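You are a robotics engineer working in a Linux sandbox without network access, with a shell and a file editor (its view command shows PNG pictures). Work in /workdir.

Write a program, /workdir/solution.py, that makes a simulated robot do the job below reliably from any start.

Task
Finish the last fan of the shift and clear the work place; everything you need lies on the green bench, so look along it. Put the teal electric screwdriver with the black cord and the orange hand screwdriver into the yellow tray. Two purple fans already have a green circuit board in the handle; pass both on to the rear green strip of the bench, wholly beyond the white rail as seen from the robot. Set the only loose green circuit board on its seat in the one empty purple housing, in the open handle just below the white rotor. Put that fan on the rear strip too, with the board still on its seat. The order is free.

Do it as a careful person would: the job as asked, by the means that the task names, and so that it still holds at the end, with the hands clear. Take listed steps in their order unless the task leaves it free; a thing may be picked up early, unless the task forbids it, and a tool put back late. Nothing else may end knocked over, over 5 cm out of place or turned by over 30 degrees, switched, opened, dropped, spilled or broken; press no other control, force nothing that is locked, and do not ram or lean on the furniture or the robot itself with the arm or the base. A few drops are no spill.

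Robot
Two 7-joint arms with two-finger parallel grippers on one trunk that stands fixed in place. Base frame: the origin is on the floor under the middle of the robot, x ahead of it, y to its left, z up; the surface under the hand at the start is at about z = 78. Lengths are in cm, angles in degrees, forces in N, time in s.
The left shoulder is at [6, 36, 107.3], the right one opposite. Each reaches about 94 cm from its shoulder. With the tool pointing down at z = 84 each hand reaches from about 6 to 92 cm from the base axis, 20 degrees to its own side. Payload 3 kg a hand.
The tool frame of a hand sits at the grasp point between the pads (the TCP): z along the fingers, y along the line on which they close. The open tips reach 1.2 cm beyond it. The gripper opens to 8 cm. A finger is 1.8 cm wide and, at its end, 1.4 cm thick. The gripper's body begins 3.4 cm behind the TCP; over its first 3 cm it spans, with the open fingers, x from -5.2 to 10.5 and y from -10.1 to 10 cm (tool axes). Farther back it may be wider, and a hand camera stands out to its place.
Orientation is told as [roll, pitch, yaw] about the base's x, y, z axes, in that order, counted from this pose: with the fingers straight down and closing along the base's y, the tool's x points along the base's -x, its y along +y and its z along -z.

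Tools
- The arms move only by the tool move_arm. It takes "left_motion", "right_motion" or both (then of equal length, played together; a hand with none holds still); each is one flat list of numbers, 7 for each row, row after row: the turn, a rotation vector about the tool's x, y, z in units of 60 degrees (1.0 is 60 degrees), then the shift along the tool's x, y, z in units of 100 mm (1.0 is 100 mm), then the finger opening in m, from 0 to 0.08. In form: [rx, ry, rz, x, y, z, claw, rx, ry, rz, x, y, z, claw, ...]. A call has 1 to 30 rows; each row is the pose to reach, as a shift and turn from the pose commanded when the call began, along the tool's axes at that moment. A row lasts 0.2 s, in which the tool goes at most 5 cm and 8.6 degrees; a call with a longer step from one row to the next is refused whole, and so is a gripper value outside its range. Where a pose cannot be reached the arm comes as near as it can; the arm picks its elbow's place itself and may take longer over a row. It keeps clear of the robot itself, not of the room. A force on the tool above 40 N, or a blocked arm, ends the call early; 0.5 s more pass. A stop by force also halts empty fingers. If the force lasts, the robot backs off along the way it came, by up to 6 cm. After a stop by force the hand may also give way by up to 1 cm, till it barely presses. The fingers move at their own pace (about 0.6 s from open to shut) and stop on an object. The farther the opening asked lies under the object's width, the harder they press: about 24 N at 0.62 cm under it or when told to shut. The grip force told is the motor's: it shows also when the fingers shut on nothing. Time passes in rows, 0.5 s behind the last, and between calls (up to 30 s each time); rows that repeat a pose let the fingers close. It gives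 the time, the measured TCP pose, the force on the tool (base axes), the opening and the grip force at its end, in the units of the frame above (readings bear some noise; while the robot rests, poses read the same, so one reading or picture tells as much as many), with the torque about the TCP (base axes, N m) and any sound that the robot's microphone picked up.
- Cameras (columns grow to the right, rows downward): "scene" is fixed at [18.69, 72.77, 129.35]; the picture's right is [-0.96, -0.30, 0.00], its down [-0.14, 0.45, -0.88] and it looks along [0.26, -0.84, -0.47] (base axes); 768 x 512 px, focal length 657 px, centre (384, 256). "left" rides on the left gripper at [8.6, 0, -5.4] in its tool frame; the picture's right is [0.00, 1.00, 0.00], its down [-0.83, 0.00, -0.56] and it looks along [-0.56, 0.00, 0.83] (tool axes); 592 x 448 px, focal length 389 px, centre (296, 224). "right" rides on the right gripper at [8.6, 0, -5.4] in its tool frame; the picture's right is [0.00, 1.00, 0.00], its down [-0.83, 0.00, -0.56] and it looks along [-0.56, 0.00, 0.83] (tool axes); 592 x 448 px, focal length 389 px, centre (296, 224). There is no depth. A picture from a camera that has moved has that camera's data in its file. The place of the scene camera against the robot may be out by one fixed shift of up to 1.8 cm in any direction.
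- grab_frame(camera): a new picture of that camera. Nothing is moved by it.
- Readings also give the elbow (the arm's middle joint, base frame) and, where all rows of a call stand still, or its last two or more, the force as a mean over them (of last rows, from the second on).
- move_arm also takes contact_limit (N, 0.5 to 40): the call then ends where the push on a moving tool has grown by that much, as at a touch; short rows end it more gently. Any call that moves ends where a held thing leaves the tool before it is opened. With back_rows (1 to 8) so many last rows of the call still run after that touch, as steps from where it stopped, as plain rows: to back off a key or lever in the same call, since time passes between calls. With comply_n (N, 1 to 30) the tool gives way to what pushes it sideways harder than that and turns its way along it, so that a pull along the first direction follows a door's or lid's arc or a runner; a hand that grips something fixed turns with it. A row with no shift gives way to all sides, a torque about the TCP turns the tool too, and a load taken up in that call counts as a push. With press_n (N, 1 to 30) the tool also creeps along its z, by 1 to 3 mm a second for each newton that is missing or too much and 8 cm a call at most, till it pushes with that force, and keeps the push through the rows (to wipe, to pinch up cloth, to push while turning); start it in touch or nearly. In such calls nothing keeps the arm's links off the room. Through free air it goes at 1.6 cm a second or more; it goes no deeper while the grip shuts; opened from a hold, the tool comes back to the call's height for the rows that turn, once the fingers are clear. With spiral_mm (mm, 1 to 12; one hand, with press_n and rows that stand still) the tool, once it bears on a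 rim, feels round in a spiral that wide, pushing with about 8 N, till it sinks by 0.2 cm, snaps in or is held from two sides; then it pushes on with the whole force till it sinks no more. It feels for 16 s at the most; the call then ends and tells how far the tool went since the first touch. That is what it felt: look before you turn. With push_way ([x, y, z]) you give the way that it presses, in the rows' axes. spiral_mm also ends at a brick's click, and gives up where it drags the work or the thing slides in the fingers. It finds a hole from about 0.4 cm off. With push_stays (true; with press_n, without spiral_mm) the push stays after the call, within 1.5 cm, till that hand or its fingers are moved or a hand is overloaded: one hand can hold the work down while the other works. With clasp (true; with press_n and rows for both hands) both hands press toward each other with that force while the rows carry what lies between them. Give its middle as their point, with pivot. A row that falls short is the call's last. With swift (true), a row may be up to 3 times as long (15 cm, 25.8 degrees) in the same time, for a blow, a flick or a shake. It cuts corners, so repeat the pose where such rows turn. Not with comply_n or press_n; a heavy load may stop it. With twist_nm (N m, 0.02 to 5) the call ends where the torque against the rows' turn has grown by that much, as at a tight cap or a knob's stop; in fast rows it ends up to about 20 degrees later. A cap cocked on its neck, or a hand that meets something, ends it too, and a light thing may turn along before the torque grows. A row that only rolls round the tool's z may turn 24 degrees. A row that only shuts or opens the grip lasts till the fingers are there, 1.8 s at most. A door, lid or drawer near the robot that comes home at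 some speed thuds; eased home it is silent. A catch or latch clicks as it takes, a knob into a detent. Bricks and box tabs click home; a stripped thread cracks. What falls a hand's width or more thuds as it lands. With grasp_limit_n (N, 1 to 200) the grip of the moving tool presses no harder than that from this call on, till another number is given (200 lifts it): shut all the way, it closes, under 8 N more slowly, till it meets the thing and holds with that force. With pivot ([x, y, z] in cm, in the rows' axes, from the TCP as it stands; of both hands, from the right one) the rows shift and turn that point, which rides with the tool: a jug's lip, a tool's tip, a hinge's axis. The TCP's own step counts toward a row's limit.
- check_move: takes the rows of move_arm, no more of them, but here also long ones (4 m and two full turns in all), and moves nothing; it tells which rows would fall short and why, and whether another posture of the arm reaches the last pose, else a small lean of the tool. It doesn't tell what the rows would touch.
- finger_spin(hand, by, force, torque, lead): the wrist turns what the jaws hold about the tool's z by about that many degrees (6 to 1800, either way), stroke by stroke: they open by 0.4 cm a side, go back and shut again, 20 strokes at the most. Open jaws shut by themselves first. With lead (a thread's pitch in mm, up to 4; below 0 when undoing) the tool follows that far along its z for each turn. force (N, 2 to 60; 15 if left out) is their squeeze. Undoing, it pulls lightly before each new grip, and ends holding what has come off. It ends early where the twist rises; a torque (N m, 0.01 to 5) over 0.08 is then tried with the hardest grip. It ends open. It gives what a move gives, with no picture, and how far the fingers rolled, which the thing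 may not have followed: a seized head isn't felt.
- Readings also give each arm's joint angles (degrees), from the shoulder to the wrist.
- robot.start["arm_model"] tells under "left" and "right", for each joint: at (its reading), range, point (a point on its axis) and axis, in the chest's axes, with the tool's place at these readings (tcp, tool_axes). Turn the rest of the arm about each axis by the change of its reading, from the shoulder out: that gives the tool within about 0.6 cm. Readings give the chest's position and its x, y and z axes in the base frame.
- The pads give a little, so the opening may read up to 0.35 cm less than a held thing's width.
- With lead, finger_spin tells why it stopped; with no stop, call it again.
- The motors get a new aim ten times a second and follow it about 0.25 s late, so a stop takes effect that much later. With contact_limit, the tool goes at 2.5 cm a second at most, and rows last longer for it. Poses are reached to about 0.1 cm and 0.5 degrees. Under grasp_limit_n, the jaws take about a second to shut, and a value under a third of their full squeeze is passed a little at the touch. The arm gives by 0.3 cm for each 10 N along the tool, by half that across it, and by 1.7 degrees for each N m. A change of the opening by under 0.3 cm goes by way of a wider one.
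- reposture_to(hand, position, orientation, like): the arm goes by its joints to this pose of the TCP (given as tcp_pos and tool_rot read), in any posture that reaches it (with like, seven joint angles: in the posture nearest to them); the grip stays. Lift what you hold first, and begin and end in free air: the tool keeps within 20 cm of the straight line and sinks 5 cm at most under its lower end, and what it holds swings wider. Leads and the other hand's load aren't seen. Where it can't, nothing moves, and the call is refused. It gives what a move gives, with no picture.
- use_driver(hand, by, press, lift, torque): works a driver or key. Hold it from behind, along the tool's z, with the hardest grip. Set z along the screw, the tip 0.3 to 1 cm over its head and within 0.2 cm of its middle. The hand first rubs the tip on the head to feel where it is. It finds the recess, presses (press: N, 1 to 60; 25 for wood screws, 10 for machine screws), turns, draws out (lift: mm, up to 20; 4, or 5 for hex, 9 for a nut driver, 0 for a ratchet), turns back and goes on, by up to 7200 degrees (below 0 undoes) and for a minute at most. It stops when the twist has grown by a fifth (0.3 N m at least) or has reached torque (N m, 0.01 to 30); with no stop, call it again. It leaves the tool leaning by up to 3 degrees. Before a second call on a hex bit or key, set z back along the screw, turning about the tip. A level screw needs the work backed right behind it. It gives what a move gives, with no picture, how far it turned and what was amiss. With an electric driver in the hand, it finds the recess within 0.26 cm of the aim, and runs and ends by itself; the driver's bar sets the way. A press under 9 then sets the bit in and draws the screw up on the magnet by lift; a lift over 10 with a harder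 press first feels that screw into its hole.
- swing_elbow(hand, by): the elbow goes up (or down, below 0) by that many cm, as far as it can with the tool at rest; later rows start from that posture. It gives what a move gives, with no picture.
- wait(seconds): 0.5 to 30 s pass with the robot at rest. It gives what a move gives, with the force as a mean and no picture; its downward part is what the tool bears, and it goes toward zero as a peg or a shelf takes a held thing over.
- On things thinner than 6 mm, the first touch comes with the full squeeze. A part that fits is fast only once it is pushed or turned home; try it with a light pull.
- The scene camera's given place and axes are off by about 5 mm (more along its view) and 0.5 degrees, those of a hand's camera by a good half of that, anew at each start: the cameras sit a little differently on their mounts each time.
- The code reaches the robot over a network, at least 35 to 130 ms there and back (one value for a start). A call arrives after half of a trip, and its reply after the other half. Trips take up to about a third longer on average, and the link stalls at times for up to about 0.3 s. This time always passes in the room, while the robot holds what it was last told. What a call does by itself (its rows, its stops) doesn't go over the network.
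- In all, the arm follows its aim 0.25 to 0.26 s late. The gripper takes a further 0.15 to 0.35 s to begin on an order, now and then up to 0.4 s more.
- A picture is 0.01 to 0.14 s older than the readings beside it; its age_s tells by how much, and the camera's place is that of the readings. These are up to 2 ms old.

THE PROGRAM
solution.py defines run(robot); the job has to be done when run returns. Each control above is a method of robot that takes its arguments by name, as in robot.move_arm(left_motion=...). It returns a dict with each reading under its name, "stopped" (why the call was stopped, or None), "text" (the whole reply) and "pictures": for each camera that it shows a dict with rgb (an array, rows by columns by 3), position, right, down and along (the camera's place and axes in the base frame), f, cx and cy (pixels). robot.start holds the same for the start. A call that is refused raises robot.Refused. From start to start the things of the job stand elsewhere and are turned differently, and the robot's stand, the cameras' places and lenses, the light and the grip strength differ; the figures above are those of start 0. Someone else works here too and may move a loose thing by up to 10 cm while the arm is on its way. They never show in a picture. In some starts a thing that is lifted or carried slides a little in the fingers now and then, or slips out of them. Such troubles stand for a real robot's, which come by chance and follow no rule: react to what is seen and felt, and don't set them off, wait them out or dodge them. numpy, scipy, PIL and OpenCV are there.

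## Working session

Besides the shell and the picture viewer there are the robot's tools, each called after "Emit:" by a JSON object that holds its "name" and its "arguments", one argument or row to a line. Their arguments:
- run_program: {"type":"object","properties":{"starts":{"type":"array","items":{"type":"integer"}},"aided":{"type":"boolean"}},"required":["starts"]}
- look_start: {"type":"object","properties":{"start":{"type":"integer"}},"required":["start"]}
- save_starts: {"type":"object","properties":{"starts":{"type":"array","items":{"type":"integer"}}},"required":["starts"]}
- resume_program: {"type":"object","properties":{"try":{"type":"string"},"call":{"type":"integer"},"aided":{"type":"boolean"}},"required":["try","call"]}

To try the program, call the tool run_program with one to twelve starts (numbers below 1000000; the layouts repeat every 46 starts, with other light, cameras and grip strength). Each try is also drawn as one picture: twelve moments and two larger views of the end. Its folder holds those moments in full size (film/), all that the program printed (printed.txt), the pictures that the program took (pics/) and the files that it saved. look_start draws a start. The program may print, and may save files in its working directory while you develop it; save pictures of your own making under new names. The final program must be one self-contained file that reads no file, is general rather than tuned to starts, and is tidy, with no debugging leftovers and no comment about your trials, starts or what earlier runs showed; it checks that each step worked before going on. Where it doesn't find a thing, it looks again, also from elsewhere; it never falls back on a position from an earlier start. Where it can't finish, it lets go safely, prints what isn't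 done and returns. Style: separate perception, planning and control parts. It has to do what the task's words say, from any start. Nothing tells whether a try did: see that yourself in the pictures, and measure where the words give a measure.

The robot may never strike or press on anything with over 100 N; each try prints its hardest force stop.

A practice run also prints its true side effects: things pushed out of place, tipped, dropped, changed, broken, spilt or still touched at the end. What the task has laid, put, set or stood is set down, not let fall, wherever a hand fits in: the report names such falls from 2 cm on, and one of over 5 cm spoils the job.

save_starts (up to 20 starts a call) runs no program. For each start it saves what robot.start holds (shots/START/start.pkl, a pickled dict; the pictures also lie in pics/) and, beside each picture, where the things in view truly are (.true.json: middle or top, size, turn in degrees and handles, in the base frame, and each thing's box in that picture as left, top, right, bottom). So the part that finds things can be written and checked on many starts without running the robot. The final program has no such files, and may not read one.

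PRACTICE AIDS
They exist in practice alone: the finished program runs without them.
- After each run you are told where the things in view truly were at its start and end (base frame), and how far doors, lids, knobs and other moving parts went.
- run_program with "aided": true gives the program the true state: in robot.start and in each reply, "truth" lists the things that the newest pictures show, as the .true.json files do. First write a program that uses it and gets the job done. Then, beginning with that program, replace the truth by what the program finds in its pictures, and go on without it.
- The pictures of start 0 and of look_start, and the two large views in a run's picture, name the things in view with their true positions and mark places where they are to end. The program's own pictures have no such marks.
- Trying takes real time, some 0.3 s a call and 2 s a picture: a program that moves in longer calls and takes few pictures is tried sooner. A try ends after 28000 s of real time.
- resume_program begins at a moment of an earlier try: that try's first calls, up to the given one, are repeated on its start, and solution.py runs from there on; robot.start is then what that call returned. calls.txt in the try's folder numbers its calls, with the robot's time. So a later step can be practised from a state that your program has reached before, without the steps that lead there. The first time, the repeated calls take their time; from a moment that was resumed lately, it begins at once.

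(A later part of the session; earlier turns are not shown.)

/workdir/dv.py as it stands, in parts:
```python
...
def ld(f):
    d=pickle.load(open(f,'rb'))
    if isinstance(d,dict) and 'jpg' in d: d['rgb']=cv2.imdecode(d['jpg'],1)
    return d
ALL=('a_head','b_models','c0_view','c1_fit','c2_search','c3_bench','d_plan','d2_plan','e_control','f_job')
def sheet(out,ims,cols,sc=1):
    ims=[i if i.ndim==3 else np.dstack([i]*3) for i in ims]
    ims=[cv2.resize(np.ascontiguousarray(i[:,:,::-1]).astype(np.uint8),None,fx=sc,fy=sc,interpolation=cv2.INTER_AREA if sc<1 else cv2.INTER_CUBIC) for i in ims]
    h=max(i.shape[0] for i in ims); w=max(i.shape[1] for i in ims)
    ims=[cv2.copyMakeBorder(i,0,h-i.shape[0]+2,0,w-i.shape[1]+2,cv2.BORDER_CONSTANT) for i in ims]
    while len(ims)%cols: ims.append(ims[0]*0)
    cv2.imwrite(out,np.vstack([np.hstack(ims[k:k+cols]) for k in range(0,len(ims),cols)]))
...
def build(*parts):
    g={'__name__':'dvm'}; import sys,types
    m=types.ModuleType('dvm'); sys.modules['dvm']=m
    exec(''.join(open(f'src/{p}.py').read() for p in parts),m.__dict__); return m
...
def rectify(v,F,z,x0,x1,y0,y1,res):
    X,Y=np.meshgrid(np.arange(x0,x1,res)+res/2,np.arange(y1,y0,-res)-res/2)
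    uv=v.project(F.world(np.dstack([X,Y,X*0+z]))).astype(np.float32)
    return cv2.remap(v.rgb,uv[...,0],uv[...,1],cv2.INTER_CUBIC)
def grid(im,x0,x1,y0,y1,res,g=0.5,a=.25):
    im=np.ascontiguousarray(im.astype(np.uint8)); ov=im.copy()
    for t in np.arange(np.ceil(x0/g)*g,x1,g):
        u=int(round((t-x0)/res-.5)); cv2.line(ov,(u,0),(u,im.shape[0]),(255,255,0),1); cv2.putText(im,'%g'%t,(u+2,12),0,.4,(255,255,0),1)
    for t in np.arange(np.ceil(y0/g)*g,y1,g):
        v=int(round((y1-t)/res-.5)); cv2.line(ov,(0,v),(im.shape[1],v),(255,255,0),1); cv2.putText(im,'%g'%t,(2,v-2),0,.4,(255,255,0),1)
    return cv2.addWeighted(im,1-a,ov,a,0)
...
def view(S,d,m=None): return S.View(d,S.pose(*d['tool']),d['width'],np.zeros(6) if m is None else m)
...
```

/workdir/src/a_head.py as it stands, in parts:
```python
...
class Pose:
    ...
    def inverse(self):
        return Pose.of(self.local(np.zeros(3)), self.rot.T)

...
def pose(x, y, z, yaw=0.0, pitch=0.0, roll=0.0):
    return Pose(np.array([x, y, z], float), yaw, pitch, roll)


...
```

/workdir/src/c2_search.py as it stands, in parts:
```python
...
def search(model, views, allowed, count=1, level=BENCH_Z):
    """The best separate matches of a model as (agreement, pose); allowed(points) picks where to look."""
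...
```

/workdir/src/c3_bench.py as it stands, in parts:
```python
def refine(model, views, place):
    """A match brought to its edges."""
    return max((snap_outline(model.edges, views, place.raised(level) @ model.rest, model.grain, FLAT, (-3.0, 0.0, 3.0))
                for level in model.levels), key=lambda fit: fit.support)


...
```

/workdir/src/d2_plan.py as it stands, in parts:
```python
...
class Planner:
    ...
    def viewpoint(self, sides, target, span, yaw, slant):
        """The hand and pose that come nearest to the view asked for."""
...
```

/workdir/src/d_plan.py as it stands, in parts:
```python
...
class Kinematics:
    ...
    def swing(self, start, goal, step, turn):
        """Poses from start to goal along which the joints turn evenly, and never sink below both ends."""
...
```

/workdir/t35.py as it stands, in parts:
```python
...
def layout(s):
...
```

```bash
cd /workdir; cat > t36.py <<'E'
from t35 import *
B,P=layout(3); B.fans[0].pose=pose(81.6,34,78,-90); B.fans[1].pose=pose(81.6,18,78,-90); K=P.reaches['left']
a=pose(*ld('runs/023_start3/v75.pkl')['tool'])
side,t=P.viewpoint(['left','right'],np.array([82.4,18,81]),18,-90,0); print(side,t,K.inverse(t).round())
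for p in K.swing(a,t,4,7.5): print(p.pos.round(1),round(p.yaw),round(p.pitch),K.inverse(p))
for p in [pose(79.89,20.48,90.09,-102,33.8),pose(79.73,20.71,95.43,-102,33.8),pose(86.5,31.5,84),pose(84,31.5,84)]: print(K.inverse(p))
E
python t36.py
```

```text
left Pose(pos=array([81.00656247, 14.17156184, 89.69894137]), yaw=-110, pitch=34.22, roll=0.0) [ 24.  59.   0.  56. -36.  72. -73.]
[80.9 26.  89.7] -96 34 [ 15.23097473  54.8077803    0.          62.00495931 -35.20051643
  73.57723806 -66.79621075]
[81.2 22.1 89.7] -100 34 [ 18.01834687  56.07545205   0.          59.9678862  -35.53096004
  73.01068181 -68.81283579]
[81.2 18.1 89.7] -105 34 [ 20.80505457  57.34174143   0.          57.94383569 -35.86341148
  72.4339813  -70.82292367]
[81.  14.2 89.7] -110 34 [ 23.59497594  58.67113605   0.          55.8067764  -36.18803625
  71.90643001 -72.86164193]
[ 19.27810193  52.62026057   0.          65.45128955 -35.75589098
  70.80434288 -67.94617576]
[ 19.40901823  48.30110599   0.          65.40749477 -34.93841081
  74.43234208 -70.49001386]
[ 3.20929702e+00  7.40391537e+01  0.00000000e+00  3.29838206e+01
 -3.44495768e-03  7.29608293e+01  3.20599653e+00]
[ 3.31091763e+00  6.05409336e+01  0.00000000e+00  5.77764141e+01
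 -3.32996869e-03  6.16792594e+01  3.30938746e+00]
```

```bash
cd /workdir; cat > t37.py <<'E'
from dv import *
import sys
S=build(*ALL); ims=[]
for f in sys.argv[1:]:
    d=ld(f); v=view(S,d,d['mount'])
    if d['width']<2: ims.append(cv2.resize(d['rgb'][130:400,160:430],(400,400),interpolation=cv2.INTER_CUBIC)); continue
    sc,p=S.search(S.FAN,[v],lambda s:np.ones(len(s),bool))[0]; F=S.refine(S.FAN,[v],p).pose
    a=(-3,3,-3.5,2.5,0.015); ims.append(grid(rectify(v,F,3.3,*a),*a,g=1,a=.15))
sheet('v/a.png',ims,3)
E
python t37.py runs/023_start0/v{17,28,29,33,34}.pkl runs/023_start3/v17.pkl
```

```text
(no output)
```

View /workdir/v/a.png

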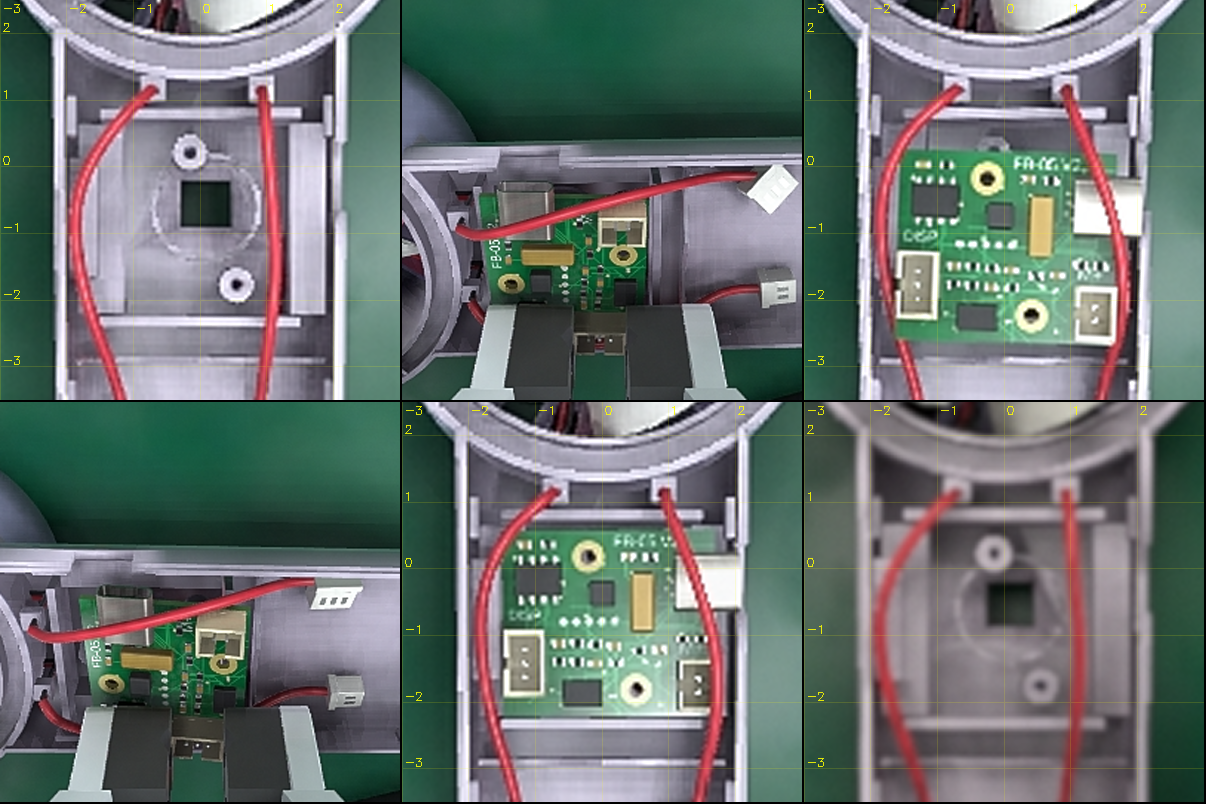

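```bash
cd /workdir && ls && cat mk.sh && wc -l src/*.py && cat src/a_head.py src/b_models.py
```

```text
body.py
cal.pkl
cal0r.npy
cal2.pkl
cal3.pkl
crop.py
dev_collect.py
dev_exp1.py
dev_lib.py
dev_log.py
dev_x.py
dv.py
geo.py
k1.py
leads.pkl
lib0.py
mk.sh
mont.py
o1.txt
o2.txt
pics
runs
sh.py
shots
solution.py
src
src_old
start0
summ.py
t1.py
t10.py
t11.py
t12.py
t13.py
t14.py
t15.py
t16.py
t17.py
t18.py
t19.py
t2.py
t20.py
t21.py
t22.py
t23.py
t24.py
t25.py
t26.py
t27.py
t28.py
t29.py
t3.py
t30.py
t31.py
t32.py
t33.py
t34.py
t35.py
t36.py
t37.py
t4.py
t5.py
t6.py
t7.py
t8.py
t9.py
v
#!/bin/bash
cat src/a_head.py src/b_models.py src/c0_view.py src/c1_fit.py src/c2_search.py src/c3_bench.py src/d_plan.py src/d2_plan.py src/e_control.py src/f_job.py "$@" > solution.py
python -c "import ast;ast.parse(open('solution.py').read())"
  102 src/a_head.py
  301 src/b_models.py
   91 src/c0_view.py
   90 src/c1_fit.py
   70 src/c2_search.py
  171 src/c3_bench.py
  161 src/d2_plan.py
   97 src/d_plan.py
  120 src/e_control.py
  301 src/f_job.py
 1504 total
"""Finish the last fan and clear the bench.

Lengths are in cm and angles in degrees, in the robot's base frame unless a name says otherwise.
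The parts: geometry, models of the things, perception, planning, control, and the job itself.
"""
from contextlib import contextmanager
from dataclasses import dataclass, replace
from functools import cached_property

import cv2
import numpy as np
from scipy import ndimage
from scipy.optimize import least_squares
from scipy.spatial.transform import Rotation

# ----------------------------------------------------------------------------------------------
# Geometry
# ----------------------------------------------------------------------------------------------

BENCH_Z = 78.0
TRAVEL_Z = BENCH_Z + 12.0
UP = np.array([0.0, 0.0, 1.0])
TOOL_DOWN = np.diag([-1.0, 1.0, -1.0])
CAMERA_OFFSET = np.array([8.6, 0.0, -5.4])
CAMERA_AXIS = np.array([-0.5624, 0.0, 0.8269])
CAMERA_LEAN = 34.22
TIP_LENGTH = 1.2
WIDE_OPEN = 8.0
RELEASE = 0.9


def wrap(angle):
    return (angle + 180.0) % 360.0 - 180.0


@dataclass(frozen=True)
class Pose:
    """A frame: its origin, and its turn as yaw about z after pitch about y after roll about x."""
    pos: np.ndarray
    yaw: float = 0.0
    pitch: float = 0.0
    roll: float = 0.0

    @staticmethod
    def of(pos, rot):
        angles = np.arctan2([rot[1, 0], -rot[2, 0], rot[2, 1]], [rot[0, 0], np.hypot(rot[0, 0], rot[1, 0]), rot[2, 2]])
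        return Pose(np.array(pos, float), *np.degrees(angles))

    @cached_property
    def rot(self):
        angles = np.radians([self.yaw, self.pitch, self.roll])
        (cy, cp, cr), (sy, sp, sr) = np.cos(angles), np.sin(angles)
        return np.array([[cy * cp, cy * sp * sr - sy * cr, cy * sp * cr + sy * sr],
                         [sy * cp, sy * sp * sr + cy * cr, sy * sp * cr - cy * sr],
                         [-sp, cp * sr, cp * cr]])

    @property
    def tool_axes(self):
        return self.rot @ TOOL_DOWN

    @property
    def tilt(self):
        return float(np.degrees(np.arccos(np.clip(self.rot[2, 2], -1.0, 1.0))))

    def world(self, points):
        return np.asarray(points, float) @ self.rot.T + self.pos

    def local(self, points):
        return (np.asarray(points, float) - self.pos) @ self.rot

    def __matmul__(self, other):
        return Pose.of(self.world(other.pos), self.rot @ other.rot)

    def inverse(self):
        return Pose.of(self.local(np.zeros(3)), self.rot.T)

    def shifted(self, shift):
        return replace(self, pos=self.pos + shift)

    def raised(self, height):
        return self.shifted(UP * height)

    def at_height(self, z):
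        return self.raised(z - self.pos[2])


def pose(x, y, z, yaw=0.0, pitch=0.0, roll=0.0):
    return Pose(np.array([x, y, z], float), yaw, pitch, roll)


def turn_between(first, second):
    return float(np.degrees(Rotation.from_matrix(first.rot.T @ second.rot).magnitude()))


def distance(first, second):
    return float(np.linalg.norm(first.pos - second.pos))


def gaps(points, discs):
    """For each point and each disc (x, y, radius, ...), the level distance to the disc's rim."""
    return np.linalg.norm(points[..., None, :2] - discs[:, :2], axis=-1) - discs[:, 2]


# ----------------------------------------------------------------------------------------------
# Models of the things, each in its own frame
# ----------------------------------------------------------------------------------------------

@dataclass(frozen=True)
class Patch:
    """Level points that should answer to a colour layer."""
    layer: str
    points: np.ndarray
    weight: float


@dataclass(frozen=True)
class Edge:
    """Points of an outline; the colour layer rises along their normals."""
    layer: str
    points: np.ndarray
    normals: np.ndarray


def spread(low, high, spacing):
    count = max(1, round(abs(high - low) / spacing))
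    return low + (high - low) * (np.arange(count) + 0.5) / count


def area(layer, xs, ys, z, spacing, weight=1.0):
    x, y = np.meshgrid(spread(*xs, spacing), spread(*ys, spacing))
    return Patch(layer, np.c_[x.ravel(), y.ravel(), np.full(x.size, z)], weight)


def circle_points(centre, radius, z, count, arc=(0.0, 360.0)):
    angles = np.radians(spread(*arc, (arc[1] - arc[0]) / count))
    return np.c_[centre[0] + radius * np.cos(angles), centre[1] + radius * np.sin(angles), np.full(count, z)]


def hoop(layer, centre, radius, z, count, weight=1.0, arc=(0.0, 360.0)):
    return Patch(layer, circle_points(centre, radius, z, count, arc), weight)


def line(layer, start, end, z, spacing=0.2):
    """A straight edge whose left side answers more strongly."""
    start, run = np.array(start, float), np.subtract(end, start)
    length = np.linalg.norm(run)
    points = start + np.outer(spread(0.0, 1.0, spacing / length), run)
    normal = np.array([-run[1], run[0], 0.0]) / length
    return [Edge(layer, np.c_[points, np.full(len(points), z)], np.tile(normal, (len(points), 1)))]


def box(layer, xs, ys, z, inside=1, sides="SENW", spacing=0.15):
    """The edges of a rectangle that answers more (inside=1) or less (-1) than what is around it."""
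    (x0, x1), (y0, y1) = xs, ys
    runs = {"S": ((x0, y0), (x1, y0)), "E": ((x1, y0), (x1, y1)), "N": ((x1, y1), (x0, y1)), "W": ((x0, y1), (x0, y0))}
    return [edge for side in sides for edge in line(layer, *runs[side][::inside], z, spacing)]


def ring(layer, centre, radius, z, inside=1, count=12, arc=(0.0, 360.0)):
    points = circle_points(centre, radius, z, count, arc)
    return [Edge(layer, points, inside * (np.array([*centre, z]) - points) / radius)]


@dataclass(frozen=True, eq=False)
class Grip:
    """The hand's pose in a thing's frame, its opening beforehand, the width it meets and how hard it presses."""
    pose: Pose
    opening: float
    width: float
    force: float = 200.0


def either_way(place, *details):
    """A grip, and the same one with the camera on the other side."""
    return [Grip(place @ pose(0, 0, 0, turn), *details) for turn in (180.0, 0.0)]


@dataclass(frozen=True, eq=False)
class Model:
    name: str
    patches: list
    edges: list
    anchor: Patch  # one telling point, from which a search starts
    grain: float  # how coarsely it may be searched for
    outline: list  # discs (x, y, radius, top) that cover it
    span: float = 36.0  # the camera's distance for a close look
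    grips: tuple = ()
    levels: tuple = (0.0,)  # the heights over the bench of what it may lie on
    rest: Pose = pose(0, 0, 0)  # how it lies on a level surface


# The rail's frame has y along it and x away from the robot.
RAIL_HALF_WIDTH, RAIL_TOP = 2.0, 0.8
RAIL = Model(
    "white rail",
    patches=[area("pale", (-1.6, 1.6), (-45.0, 45.0), RAIL_TOP, 1.6, 2.0),
             *(area("bench", xs, (-45.0, 45.0), RAIL_TOP, 1.6) for xs in ((-3.4, -2.6), (2.4, 3.2)))],
    edges=box("ungreen", (-RAIL_HALF_WIDTH, RAIL_HALF_WIDTH), (-45.0, 45.0), RAIL_TOP, sides="EW", spacing=1.5),
    anchor=hoop("pale", (0.0, 0.0), 0.0, RAIL_TOP, 1),
    grain=0.5,
    outline=[],
)

# The hand's frame is that of its Pose: x away from the camera, y across the fingers, z up from the grasp point.
NEAR_FACE = pose(0, 0, 0, pitch=-90.0)


def finger_blocks(gap):
    """The corners of each finger's pad and of its shank."""
    shapes = ([(-1.15, 0.0), (-1.15, 1.5), (0.8, 0.0), (0.8, 1.6)], [(0.7, 0.8), (0.7, 1.9), (3.4, 0.8), (3.4, 4.6)])
    return [np.array([(x, side * (gap / 2 + y), z) for z, y in shape for x in (-width, width)])
            for side in (-1, 1) for shape, width in zip(shapes, (0.95, 1.2))]


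def hand_underside(gap):
    """Points (x, y, z, radius) on the underside of the fingers, the gripper's body and its camera."""
    fingers = [(x, side * (gap / 2 + y), z, 0.0) for side in (-1, 1) for x in (-0.9, 0.9)
               for y, z in ((0.0, -TIP_LENGTH), (1.5, -TIP_LENGTH), (1.9, 0.7), (2.8, 1.6), (3.7, 2.5))]
    body = [(x, y, 3.4, 0.0) for x in np.linspace(-5.2, 5.2, 5) for y in np.linspace(-10.1, 10.1, 9)]
    return np.array(fingers + body + [(x, y, 3.4, 0.0) for x in (-10.5, -8.0) for y in (-3.0, 0.0, 3.0)])


def finger_edges(gap):
    """In the frame NEAR_FACE: each finger's tip and back against the bench, and the seam between it and its pad."""
    edges = []
    for side in (-1, 1):
        tip = [(-0.99, side * (gap / 2 + y)) for y in (0.8, 0.2)][::side]
        seam = [(z, side * (gap / 2 + 0.97)) for z in (-0.6, 0.45)][::side]
        back = [(z, side * (gap / 2 + 1.48)) for z in (0.45, -0.6)][::side]
        edges += line("ungreen", *tip, 0.78, 0.04) + line("light", *seam, 0.9, 0.08) + line("ungreen", *back, 0.9, 0.1)
    return edges


# A fan lies open side up on its head. x runs across the handle, y towards the head, z up from the foot.
HEAD = (0.0, 4.8)
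POSTS = ((-0.139, 0.249), (0.562, -1.767))
BOSSES = ((2.815, 3.284), (-2.783, 3.237))


def wall_edge(side, inset, z, inside, low, high):
    """An edge along the top of a handle wall; the handle narrows towards its end."""
    return line("light", *[(side * (2.155 - inset + 0.0095 * y), y) for y in (low, high)][::side * inside], z, 0.3)


FAN_ENDS = [
    *(edge for boss in BOSSES for edge in ring("light", boss, 0.184, 3.605) + ring("light", boss, 0.077, 3.605, -1)),
    *ring("light", HEAD, 3.54, 3.56, 1, 14, (245, 300)), *ring("light", HEAD, 3.4, 3.58, -1, 20, (245, 345)),
    *ring("light", HEAD, 3.005, 3.6, 1, 20, (250, 345)),
    *(edge for xs in ((1.25, 1.9), (-1.9, -1.25)) for edge in box("light", xs, (-8.235, -8.093), 3.56, sides="SN")),
    *box("light", (-0.95, 0.95), (-8.532, -8.424), 3.46, sides="SN"),
]
FAN_SHELL = [
    *FAN_ENDS,
    *(edge for side, high in ((1, -0.8), (-1, 1.6))
      for edge in wall_edge(side, 0.0, 3.61, 1, -7.9, high) + wall_edge(side, 0.177, 3.7, -1, -7.9, high)),
    *box("light", (-1.0, 0.9), (-2.4, -2.245), 3.36, sides="SN"), *box("light", (-0.9, 0.8), (0.727, 0.88), 3.36, sides="SN"),
]
# What the hand's camera sees of a fan while the hand holds a board over the seat.
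FAN_ASLANT = FAN_ENDS + wall_edge(1, 0.177, 3.7, -1, -7.9, -2.8) + wall_edge(-1, 0.09, 3.7, 1, -7.9, -3.5)
EMPTY_SEAT = [
    *(edge for post in POSTS for edge in ring("light", post, 0.262, 3.065) + ring("light", post, 0.11, 3.065, -1)),
    *box("light", (-0.28, 0.5), (-0.845, -0.125), 2.39, -1),
]
FAN = Model(
    "fan",
    patches=[
        hoop("white", HEAD, 1.0, 5.0, 8, 2.0),
        hoop("pale", HEAD, 3.2, 3.8, 16),
        area("pale", (-1.5, 1.5), (-7.8, -2.8), 3.2, 1.0, 1.5),
        area("pale", (-2.0, -1.9), (-8.0, 1.5), 3.6, 0.9), area("pale", (1.9, 2.0), (-8.0, 1.5), 3.6, 0.9),
        area("bench", (-2.8, -2.6), (-8.0, -0.5), 3.0, 0.8), area("bench", (2.6, 2.8), (-8.0, -0.5), 3.0, 0.8),
        area("bench", (-2.0, 2.0), (-9.1, -8.9), 3.0, 0.8),
        hoop("bench", HEAD, 4.4, 3.0, 10, 0.5, arc=(20, 160)),
    ],
    edges=FAN_SHELL,
    anchor=hoop("white", HEAD, 0.0, 5.0, 1),
    grain=0.8,
    outline=[(*HEAD, 4.1, 5.0), *((x, y, 1.4, 4.2) for x in (-1.0, 1.0) for y in (-7.4, -5.6, -3.8, -2.0, -0.2))],
    span=18.0,
    grips=(*either_way(pose(0.0, -4.6, 3.0, 90.0), 6.2, 4.2),),
    levels=(0.0, RAIL_TOP),
)

# The board's frame is in the middle of its plate's upper face, with x towards the USB socket.
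RINGS = ((-0.31, 1.006), (0.395, -1.004))
CHIPS = (((-1.36, -0.76), (0.44, 0.92)), ((-0.25, 0.055), (0.3, 0.585)), ((-0.66, -0.175), (-1.205, -0.905)))
SOCKETS = (((-1.584, -0.955), (-1.1, -0.1)), ((0.98, 1.585), (-1.355, -0.552)))
USB, COIL = ((0.97, 1.96), (0.19, 1.01)), ((0.28, 0.713), (-0.17, 0.785))
# Held by its narrow white socket, the board leaves its rim free to go into the housing.
SOCKET_GRIPS = either_way(pose(-1.1, -0.6, 0.28, pitch=-6.0) @ pose(0, 0, TIP_LENGTH), 1.5, 0.9, 8.0)
BOARD = Model(
    "circuit board",
    patches=[
        *(hoop("warm", centre, 0.18, 0.0, 6, 0.5) for centre in RINGS),
        *(area("warm", *socket, 0.5, 0.25, 0.7) for socket in SOCKETS),
        area("warm", (0.4, 0.6), (-0.1, 0.7), 0.15, 0.15),
        area("pale", (1.15, 1.85), (0.3, 0.9), 0.27, 0.25),
        *(area("dim", *chip, 0.1, 0.2, 0.4) for chip in CHIPS),
        area("cool", (-0.8, 0.1), (-0.75, 0.7), 0.0, 0.3, 0.7), area("cool", (0.9, 1.5), (-0.35, 0.0), 0.0, 0.2, 0.3),
        area("busy", (-1.4, 1.4), (-1.2, 1.2), 0.0, 0.5, 0.7),
        hoop("bare", (0.15, 0.0), 2.9, -0.2, 20, 2.0),
    ],
    edges=[
        *(edge for centre in RINGS for edge in ring("light", centre, 0.24, 0.0) + ring("light", centre, 0.11, 0.0, -1)),
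        *box("ungreen", *CHIPS[0], 0.05, sides="EW"), *box("ungreen", *CHIPS[1], 0.14), *box("ungreen", *CHIPS[2], 0.09),
        *(edge for socket in SOCKETS for edge in box("light", *socket, 0.525)),
        *box("ungreen", *USB, 0.27),
        *box("warmth", *COIL, 0.15),
    ],
    anchor=hoop("trim", (0.5, 0.3), 0.0, 0.15, 1),
    grain=0.25,
    outline=[(0.15, 0.0, 2.2, 1.0)],
    span=16.0,
    grips=(*SOCKET_GRIPS, *either_way(pose(0, 0, 0, pitch=-12.0) @ pose(0.17, 0.45, 0.9, 90.0), 4.8, 3.5, 8.0)),
    levels=(0.0, RAIL_TOP),
    rest=pose(0, 0, 0.44, pitch=12.0),
)
# What the hand's own camera sees of a held board, looking over the USB socket at a slant.
HELD_BOARD = [edge for layer, xs, ys, z, inside, sides in (
    ("ungreen", (1.05, 1.9), (0.156, 1.065), 0.15, 1, "SN"), ("ungreen", (0.89, 1.9), (0.3, 0.9), 0.27, 1, "W"),
    ("ungreen", (1.0, 1.535), (-1.3, -0.6), 0.0, 1, "E"), ("ungreen", (1.05, 1.55), (-1.355, -0.575), 0.525, 1, "SN"),
    ("light", (0.966, 1.55), (-1.3, -0.6), 0.525, 1, "W"), ("warmth", (0.196, 0.68), (-0.158, 0.785), 0.15, 1, "SNW"),
    ("ungreen", (-0.25, 0.055), (0.29, 0.614), 0.14, 1, "SN"), ("ungreen", (-0.66, -0.175), (-1.24, -0.887), 0.09, 1, "SN"),
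    ("light", (-1.51, -0.991), (-0.95, -0.25), 0.525, 1, "E"), ("light", (-1.511, -1.071), (-0.95, -0.25), 0.525, -1, "EW"),
) for edge in box(layer, xs, ys, z, inside, sides, 0.08)] + ring("warmth", RINGS[0], 0.256, 0.0, 1, 20)
SEAT = pose(0.169, -0.76, 3.165)

# Both screwdrivers have x towards the tip and z up from what they lie on.
ELECTRIC = Model(
    "electric screwdriver",
    patches=[
        area("teal", (2.2, 8.0), (-1.9, 0.9), 3.0, 0.9, 2.0), area("teal", (-6.0, -1.0), (1.3, 2.1), 3.0, 0.8),
        area("teal", (-6.0, -1.0), (-2.2, -1.6), 2.8, 0.8, 0.5), area("teal", (-6.8, -5.8), (-1.2, 0.8), 2.8, 0.7, 0.5),
        area("white", (-4.0, -1.2), (-0.1, 0.8), 3.8, 0.7), area("dark", (9.6, 11.0), (-1.4, 0.5), 2.8, 0.7),
        area("bench", (-6.0, 11.0), (-3.9, -3.7), 1.5, 1.0, 0.7), area("bench", (7.0, 15.0), (2.0, 2.2), 1.5, 1.0, 0.5),
    ],
    edges=[
        *line("teal", (1.0, -2.33), (6.0, -2.25), 1.9, 0.3), *line("teal", (7.5, 1.35), (1.5, 1.5), 1.9, 0.3),
        *line("teal", (-2.0, 2.57), (-4.8, 2.55), 1.9, 0.3), *line("teal", (-5.0, -2.55), (-3.2, -2.6), 1.9, 0.3),
        *line("teal", (8.85, -1.7), (8.85, -0.9), 2.6), *line("teal", (8.85, 0.0), (8.85, 0.8), 2.6),
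        *line("teal", (-7.25, 0.2), (-7.25, -1.1), 2.3),
        *box("teal", (-4.2, -0.92), (-1.0, 0.95), 3.8, -1, spacing=0.3),
    ],
    anchor=hoop("teal", (5.0, -0.45), 0.0, 3.0, 1),
    grain=1.0,
    outline=[(-10.0, 0.6, 1.6, 2.5), (-7.0, 0.3, 2.2, 3.6), (7.0, -0.45, 2.0, 3.7), (10.0, -0.45, 1.7, 3.4),
             *((x, 0.0, radius, top) for x in (-4.0, -1.5, 1.0, 4.0) for radius, top in ((3.0, 2.9), (2.1, 3.8))),
             (13.0, -0.45, 1.1, 2.5), (15.0, -0.45, 0.9, 2.2), (16.4, -0.45, 0.6, 2.2)],
    span=26.0,
    grips=(*either_way(pose(-0.75, 0.0, 1.9), 7.0, 5.05),),
)
MANUAL = Model(
    "hand screwdriver",
    patches=[
        area("orange", (-10.4, -9.2), (-1.2, 1.2), 2.2, 0.5), area("orange", (-2.3, -0.3), (-1.0, 1.0), 2.2, 0.5, 2.0),
        area("drab", (-8.6, -3.0), (-1.1, 1.1), 2.4, 0.7, 2.0), area("drab", (1.0, 8.0), (-0.1, 0.1), 1.4, 0.7, 0.5),
        area("bench", (-10.0, 8.0), (2.2, 2.4), 1.5, 1.2, 0.5), area("bench", (-10.0, 8.0), (-2.4, -2.2), 1.5, 1.2, 0.5),
    ],
    edges=[
        *box("orange", (-2.5, -0.05), (-0.7, 0.7), 2.3, sides="W"), *line("orange", (-0.05, 0.4), (-0.05, 0.9), 1.6),
        *line("orange", (-0.05, -0.9), (-0.05, -0.4), 1.6), *line("orange", (-10.65, 0.5), (-10.65, -0.5), 1.6),
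        *box("orange", (-2.3, -0.5), (-1.3, 1.3), 1.5, sides="SN"),
        *box("ungreen", (-9.5, -5.0), (-1.62, 1.62), 1.55, sides="SN", spacing=0.3),
        *box("ungreen", (0.8, 8.2), (-0.28, 0.24), 1.4, sides="SN", spacing=0.5),
    ],
    anchor=hoop("orange", (-1.3, 0.0), 0.0, 2.2, 1),
    grain=0.7,
    outline=[*((x, 0.0, radius, top) for x in (-9.0, -7.0, -5.0, -3.0, -1.2) for radius, top in ((1.8, 2.4), (1.2, 3.2))),
             *((x, 0.0, 0.9, 1.8) for x in np.linspace(1.0, 9.0, 6))],
    span=24.0,
    grips=(*either_way(pose(-4.3, 0.0, 1.9), 5.2, 3.1),),
)

# The tray and the box of screws have y along their length.
TRAY_FLOOR, TRAY_INSIDE = 0.3, np.array([10.0, 15.0])
TRAY = Model(
    "yellow tray",
    patches=[
        *(area("yellow", (x - 0.2, x + 0.2), (-14.0, 14.0), 4.0, 2.0) for x in (-10.2, 10.2)),
        *(area("yellow", (-9.0, 9.0), (y - 0.2, y + 0.2), 4.0, 2.0) for y in (-15.2, 15.2)),
        *(area("unyellow", (x - 0.2, x + 0.2), (-14.0, 14.0), 4.0, 2.0, 0.5) for x in (-12.0, 12.0)),
        *(area("unyellow", (-9.0, 9.0), (y - 0.2, y + 0.2), 4.0, 2.0, 0.5) for y in (-17.0, 17.0)),
    ],
    edges=[*box("yellow", (-11.0, 11.0), (-13.0, 13.0), 3.9, sides="EW", spacing=1.0),
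           *box("yellow", (-8.0, 8.0), (-16.0, 16.0), 3.9, sides="SN", spacing=1.0)],
    anchor=hoop("yellow", (0.0, 0.0), 0.0, TRAY_FLOOR, 1),
    grain=2.0,
    outline=[*((x, y, 0.7, 4.0) for x in (-10.5, 10.5) for y in np.linspace(-15.5, 15.5, 32)),
             *((x, y, 0.7, 4.0) for x in np.linspace(-9.5, 9.5, 20) for y in (-15.5, 15.5))],
)
SCREW_BOX = Model(
    "box of screws",
    patches=[
        area("drab", (-4.2, 4.2), (-7.0, 7.0), 2.8, 1.2, 3.0), area("busy", (-3.5, 3.5), (-6.5, 6.5), 2.5, 1.5),
        *(area("bench", (x - 0.2, x + 0.2), (-7.0, 7.0), 2.0, 1.2, 0.5) for x in (-5.4, 5.4)),
        *(area("bench", (-4.0, 4.0), (y - 0.2, y + 0.2), 2.0, 1.2, 0.5) for y in (-8.2, 8.2)),
    ],
    edges=[],
    anchor=hoop("drab", (0.0, 0.0), 0.0, 2.8, 1),
    grain=1.5,
    outline=[(x, y, 1.7, 3.0) for x in np.linspace(-3.1, 3.1, 4) for y in np.linspace(-6.0, 6.0, 7)],
)
```

```bash
cd /workdir && cat src/c0_view.py src/c1_fit.py src/c2_search.py
```

```text
# ----------------------------------------------------------------------------------------------
# Perception
# ----------------------------------------------------------------------------------------------

def ramp(values, low, high):
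    return np.clip((values - low) / (high - low), 0.0, 1.0)


def colour_layers(rgb):
    """For each name, how well each pixel answers to it, mostly from 0 to 1."""
    red, green, blue = cv2.split(rgb.astype(np.float32))
    light = (red + green + blue) / 3.0
    level = light + 15.0
    greenness = np.minimum(green - red, green - blue) / level
    warmth = (red - blue) / level
    mean = cv2.GaussianBlur(light, (0, 0), 1.5)
    busy = ramp(np.sqrt(cv2.GaussianBlur((light - mean) ** 2, (0, 0), 1.5)) / (mean + 15.0), 0.03, 0.12)
    bench = ramp(greenness, 0.02, 0.08)
    neutral = (1.0 - bench) * ramp(np.abs(warmth), 0.45, 0.25)
    warm = ramp(warmth, 0.0, 0.12) * ramp(greenness, 0.2, 0.1)
    yellow = ramp(warmth, 0.25, 0.6) * ramp(green / (red + 1.0), 0.72, 0.82)
    return {
        "light": light / 255.0,
        "warmth": warmth,
        "ungreen": -np.clip(greenness, -0.1, 0.25) * 3.0,
        "bench": bench,
        "bare": bench * (1.0 - busy),
        "busy": busy,
        "dark": ramp(light, 85.0, 55.0) * ramp(greenness, 0.3, 0.15),
        "pale": neutral * ramp(light, 40.0, 75.0),
        "white": neutral * ramp(light, 110.0, 160.0),
        "drab": neutral * ramp(light, 200.0, 150.0),
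        "dim": ramp(light / (cv2.GaussianBlur(light, (0, 0), 8.0) + 1.0), 1.0, 0.85),
        "warm": warm,
        "trim": warm * busy,
        "cool": 1.0 - warm,
        "yellow": yellow,
        "unyellow": 1.0 - yellow,
        "orange": ramp(warmth, 0.25, 0.5) * ramp(green / (red + 1.0), 0.82, 0.72),
        "teal": ramp(-warmth, 0.3, 0.55) * ramp((blue - green) / level, 0.0, 0.1),
    }


class View:
    """One picture of a hand's camera. mount is that camera's correction: a shift, then a turn."""

    def __init__(self, picture, tool, gap, mount):
        self.rgb = np.asarray(picture["rgb"])
        self.tool, self.gap, self.mount = tool, gap, mount
        self.told_position = tool.pos + tool.tool_axes @ CAMERA_OFFSET
        self.told_axes = Rotation.from_matrix(np.array([picture[k] for k in ("right", "down", "along")]).T).as_matrix()
        self.focal = float(picture["f"])
        self.centre = np.array([picture["cx"], picture["cy"]], float) - 0.5
        self.layers = colour_layers(self.rgb)
        self.clear = self.mask(finger_blocks(gap))

    def mask(self, blocks):
        """The pixels that none of these blocks, given by their corners in the hand's frame, hides."""
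        clear = np.ones(self.rgb.shape[:2], np.uint8)
        for corners in blocks:
            cv2.fillConvexPoly(clear, cv2.convexHull(self.project(self.tool.world(corners)).round().astype(np.int32)), 0)
        clear[:2], clear[-2:], clear[:, :2], clear[:, -2:] = 0, 0, 0, 0
        return clear.astype(bool)

    def camera(self, mount=None):
        mount = self.mount if mount is None else mount
        return (self.told_position + self.told_axes @ mount[:3],
                self.told_axes @ Rotation.from_rotvec(mount[3:], degrees=True).as_matrix())

    def project(self, points, mount=None):
        position, axes = self.camera(mount)
        seen = (points - position) @ axes
        return self.centre + self.focal * seen[..., :2] / np.maximum(seen[..., 2:], 0.5)

    def onto_level(self, pixels, z):
        position, axes = self.camera()
        rays = np.c_[(pixels - self.centre) / self.focal, np.ones(len(pixels))] @ axes.T
        return position + rays * ((z - position[2]) / np.minimum(rays[:, 2], -0.05))[:, None]

    def indices(self, pixels):
        height, width = self.clear.shape
        return (np.clip(pixels[..., 1] + 0.5, 0, height - 1).astype(np.intp),
                np.clip(pixels[..., 0] + 0.5, 0, width - 1).astype(np.intp))

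    def shows(self, points):
        return self.clear[self.indices(self.project(points))]

    def sample(self, layer, pixels):
        return ndimage.map_coordinates(self.layers[layer], [pixels[..., 1], pixels[..., 0]], order=1, mode="nearest")


@dataclass(frozen=True)
class Fit:
    """A thing's pose, and the share of its outline that the pictures bore out."""
    pose: Pose
    support: float


def find_edge(view, edge, place, reach):
    """Look along an edge's normals for its true place in a picture, up to reach cm either way."""
    pixels = view.project(place.world(edge.points))
    across = (view.project(place.world(edge.points + 0.01 * edge.normals)) - pixels) / 0.01
    along = view.project(place.world(edge.points + 0.01 * np.cross(UP, edge.normals))) - pixels
    normals = along[:, ::-1] * [1.0, -1.0] / np.linalg.norm(along, axis=1, keepdims=True)
    scale = np.sum(normals * across, axis=1)
    normals *= np.sign(scale)[:, None]
    span = max(2.0, reach * float(np.median(np.abs(scale))))
    offsets = np.arange(-np.ceil(span) - 1.5, np.ceil(span) + 1.6, 0.5)
    probes = pixels[:, None] + offsets[:, None] * normals[:, None]
    profile = sum(view.sample(edge.layer, probes + side * normals[:, None, ::-1] * [1.0, -1.0]) for side in (-1, 0, 1)) / 3
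    slope = ndimage.gaussian_filter1d(profile, 1.4, order=1, mode="nearest") * 2.0
    left, middle, right = slope[:, 1:-3], slope[:, 2:-2], slope[:, 3:-1]
    merit = middle * ((middle >= left) & (middle > right)) * np.exp(-0.5 * (offsets[2:-2] / span) ** 2)
    best = np.arange(len(pixels)), merit.argmax(axis=1)
    left, middle, right = left[best], middle[best], right[best]
    found = offsets[2:-2][best[1]] + 0.25 * (right - left) / np.maximum(2 * middle - left - right, 1e-6)
    seen = view.clear[view.indices(probes)].all(axis=1)
    weights = ramp(merit[best], 0.008, 0.04) * seen
    return pixels + normals * (found * (weights > 0))[:, None], normals, weights, seen


def gauss_newton_step(misses, values, weights, tolerance, expected, leeway):
    """One step of a fit that discounts misses beyond the tolerance and leans towards expected values."""
    now = misses(values)
    jacobian = np.array([misses(values + 1e-3 * nudge) - now for nudge in np.diag(leeway)]).T / 1e-3
    weighted = jacobian.T * (weights / (1.0 + (now / tolerance) ** 2))
    step = np.linalg.solve(weighted @ jacobian + np.eye(len(values)), weighted @ now + (values - expected) / leeway)
    return values - step * leeway


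FLAT = np.array([1.0, 1.0, 0.0, 1.0, 0.0, 0.0])
LEVEL = np.array([1.0, 1.0, 1.0, 1.0, 0.0, 0.0])
FREE = np.ones(6)
MOUNT_LEEWAY = np.array([0.3, 0.3, 0.3, 0.15, 0.15, 0.15])


def fit_outline(edges, views, place, freedom=FLAT, reaches=(0.25, 0.12, 0.07, 0.05), calibrate=False):
    """Bring a pose to where the edges meet the pictures; with calibrate, the camera's mount too."""
    points = np.vstack([edge.points for edge in edges])
    state = np.r_[place.pos, place.yaw, place.pitch, place.roll, views[0].mount]
    free = np.flatnonzero(np.r_[freedom, np.full(6, calibrate)])
    start, leeway = state.copy(), np.array([2.0, 2.0, 1.0, 20.0, 10.0, 10.0, *MOUNT_LEEWAY])
    start[6:] *= not calibrate

    def misses(values, matches):
        state[free] = values
        world = pose(*state[:6]).world(points)
        return np.array([np.sum((view.project(world, state[6:] if calibrate else None) - pixels) * normals, axis=1)
                         for view, (pixels, normals, _, _) in zip(views, matches)])

    for reach in reaches:
        found = [[find_edge(view, edge, pose(*state[:6]), reach) for edge in edges] for view in views]
        matches = [[np.concatenate(part) for part in zip(*in_view)] for in_view in found]
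        weights = np.array([match[2] for match in matches])
        for _ in range(3):
            state[free] = gauss_newton_step(lambda values: misses(values, matches).ravel(), state[free], weights.ravel(),
                                            max(0.5, 6.0 * reach), start[free], leeway[free])
        if calibrate:
            views[0].mount[:] = state[6:]
    borne_out = (np.abs(misses(state[free], matches)) < 1.2) & (weights > 0.2)
    seen = np.array([match[3] for match in matches])
    return Fit(pose(*state[:6]), float(borne_out.sum() / max(seen.sum(), 0.4 * seen.size)))


def snap_outline(edges, views, place, radius, freedom=FLAT, turns=(0.0,), tries=3):
    """The best fit within a radius of a pose, from the few shifts at which the edges show most contrast."""
    steps = np.arange(-radius, radius + 0.01, 0.08)
    shifts = np.stack([*np.meshgrid(steps, steps), np.zeros((len(steps),) * 2)], axis=-1)
    contrast = np.zeros((len(turns), *shifts.shape[:2]))
    for turn, scores in zip(turns, contrast):
        turned = replace(place, yaw=place.yaw + turn)
        for view in views:
            for edge in edges:
                inner, outer = (view.sample(edge.layer, view.project(turned.world(edge.points + side * edge.normals) + shifts[:, :, None]))
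                                for side in (0.05, -0.05))
                scores += np.clip(inner - outer, -0.15, 0.15).sum(axis=-1)
    peaks = np.argwhere(contrast == ndimage.maximum_filter(contrast, (3, 5, 5)))
    peaks = peaks[np.argsort(-contrast[tuple(peaks.T)])[:tries]]
    starts = [replace(place, yaw=place.yaw + turns[k]).shifted(shifts[row, column]) for k, row, column in peaks]
    return max((fit_outline(edges, views, start, freedom) for start in starts), key=lambda fit: fit.support)


FAIR_MATCH = 0.72


def agreement(model, views, places, level):
    """How well the pictures agree, from 0 to 1, with a model lying at each (x, y, yaw)."""
    points = model.rest.world(np.vstack([patch.points for patch in model.patches])).astype(np.float32)
    cos, sin = np.cos(np.radians(places[:, 2:])), np.sin(np.radians(places[:, 2:]))
    world = np.stack(np.broadcast_arrays(places[:, :1] + cos * points[:, 0] - sin * points[:, 1],
                                         places[:, 1:2] + sin * points[:, 0] + cos * points[:, 1],
                                         level + points[:, 2]), axis=-1)
    ends = np.cumsum([len(patch.points) for patch in model.patches])
    total, seen = np.full(world.shape[:2], 0.004, np.float32), np.full(world.shape[:2], 0.01, np.float32)
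    for view in views:
        near = np.flatnonzero(view.shows(world[:, ::12]).any(axis=1))
        rows, columns = view.indices(view.project(world[near]))
        clear = view.clear[rows, columns]
        values = [view.layers[patch.layer][rows[:, end - len(patch.points):end], columns[:, end - len(patch.points):end]]
                  for patch, end in zip(model.patches, ends)]
        total[near] += np.hstack(values) * clear
        seen[near] += clear
    weights = np.concatenate([np.full(len(patch.points), patch.weight / len(patch.points)) for patch in model.patches])
    return (total / seen) @ weights / weights.sum()


def seeds(model, views, level, allowed):
    """Places (x, y, yaw) that put the model's anchor on a pixel of its colour."""
    anchor = model.rest.world(model.anchor.points[0])
    spots = []
    for view in views:
        rows, columns = np.nonzero((view.layers[model.anchor.layer] > 0.6) & view.clear)
        spots.append(view.onto_level(np.c_[columns, rows], level + anchor[2])[:, :2])
    spots = np.unique(np.round(np.vstack(spots) / model.grain), axis=0) * model.grain
    spots = spots[allowed(spots)] if len(spots) else spots
    turned = [np.c_[spots - pose(0, 0, 0, yaw).world(anchor)[:2], np.full(len(spots), yaw)] for yaw in range(0, 360, 12)]
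    return np.vstack(turned)


def climb(model, views, place, level):
    """The best agreement near a place, and where it is."""
    moves = np.array(np.meshgrid(*[(0.0, -1.0, 1.0)] * 3)).reshape(3, -1).T
    for size in (0.5, 0.5, 0.5, 0.25, 0.25, 0.25, 0.12, 0.12):
        places = place + moves * size * [model.grain, model.grain, 10.0]
        scores = agreement(model, views, places, level)
        place = places[scores.argmax()]
    return float(scores.max()), place


def search(model, views, allowed, count=1, level=BENCH_Z):
    """The best separate matches of a model as (agreement, pose); allowed(points) picks where to look."""
    places = seeds(model, views, level, allowed)
    if not len(places):
        return []
    scores = np.concatenate([agreement(model, views, part, level) for part in np.array_split(places, len(places) // 3000 + 1)])
    found = []
    for _ in range(count + 4):
        if scores.max() <= 0.0:
            break
        place = places[scores.argmax()]
        found.append(climb(model, views, place, level))
        scores[(np.linalg.norm(places[:, :2] - place[:2], axis=1) < 4.0 * model.grain)
               & (np.abs(wrap(places[:, 2] - place[2])) < 40.0)] = 0.0
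    matches = []
    for score, (x, y, yaw) in sorted(found, key=lambda match: -match[0]):
        place = pose(x, y, level, wrap(yaw))
        if all(np.linalg.norm(place.world(model.anchor.points) - other.world(model.anchor.points)) > 5.0 for _, other in matches):
            matches.append((score, place))
    return matches[:count]
```

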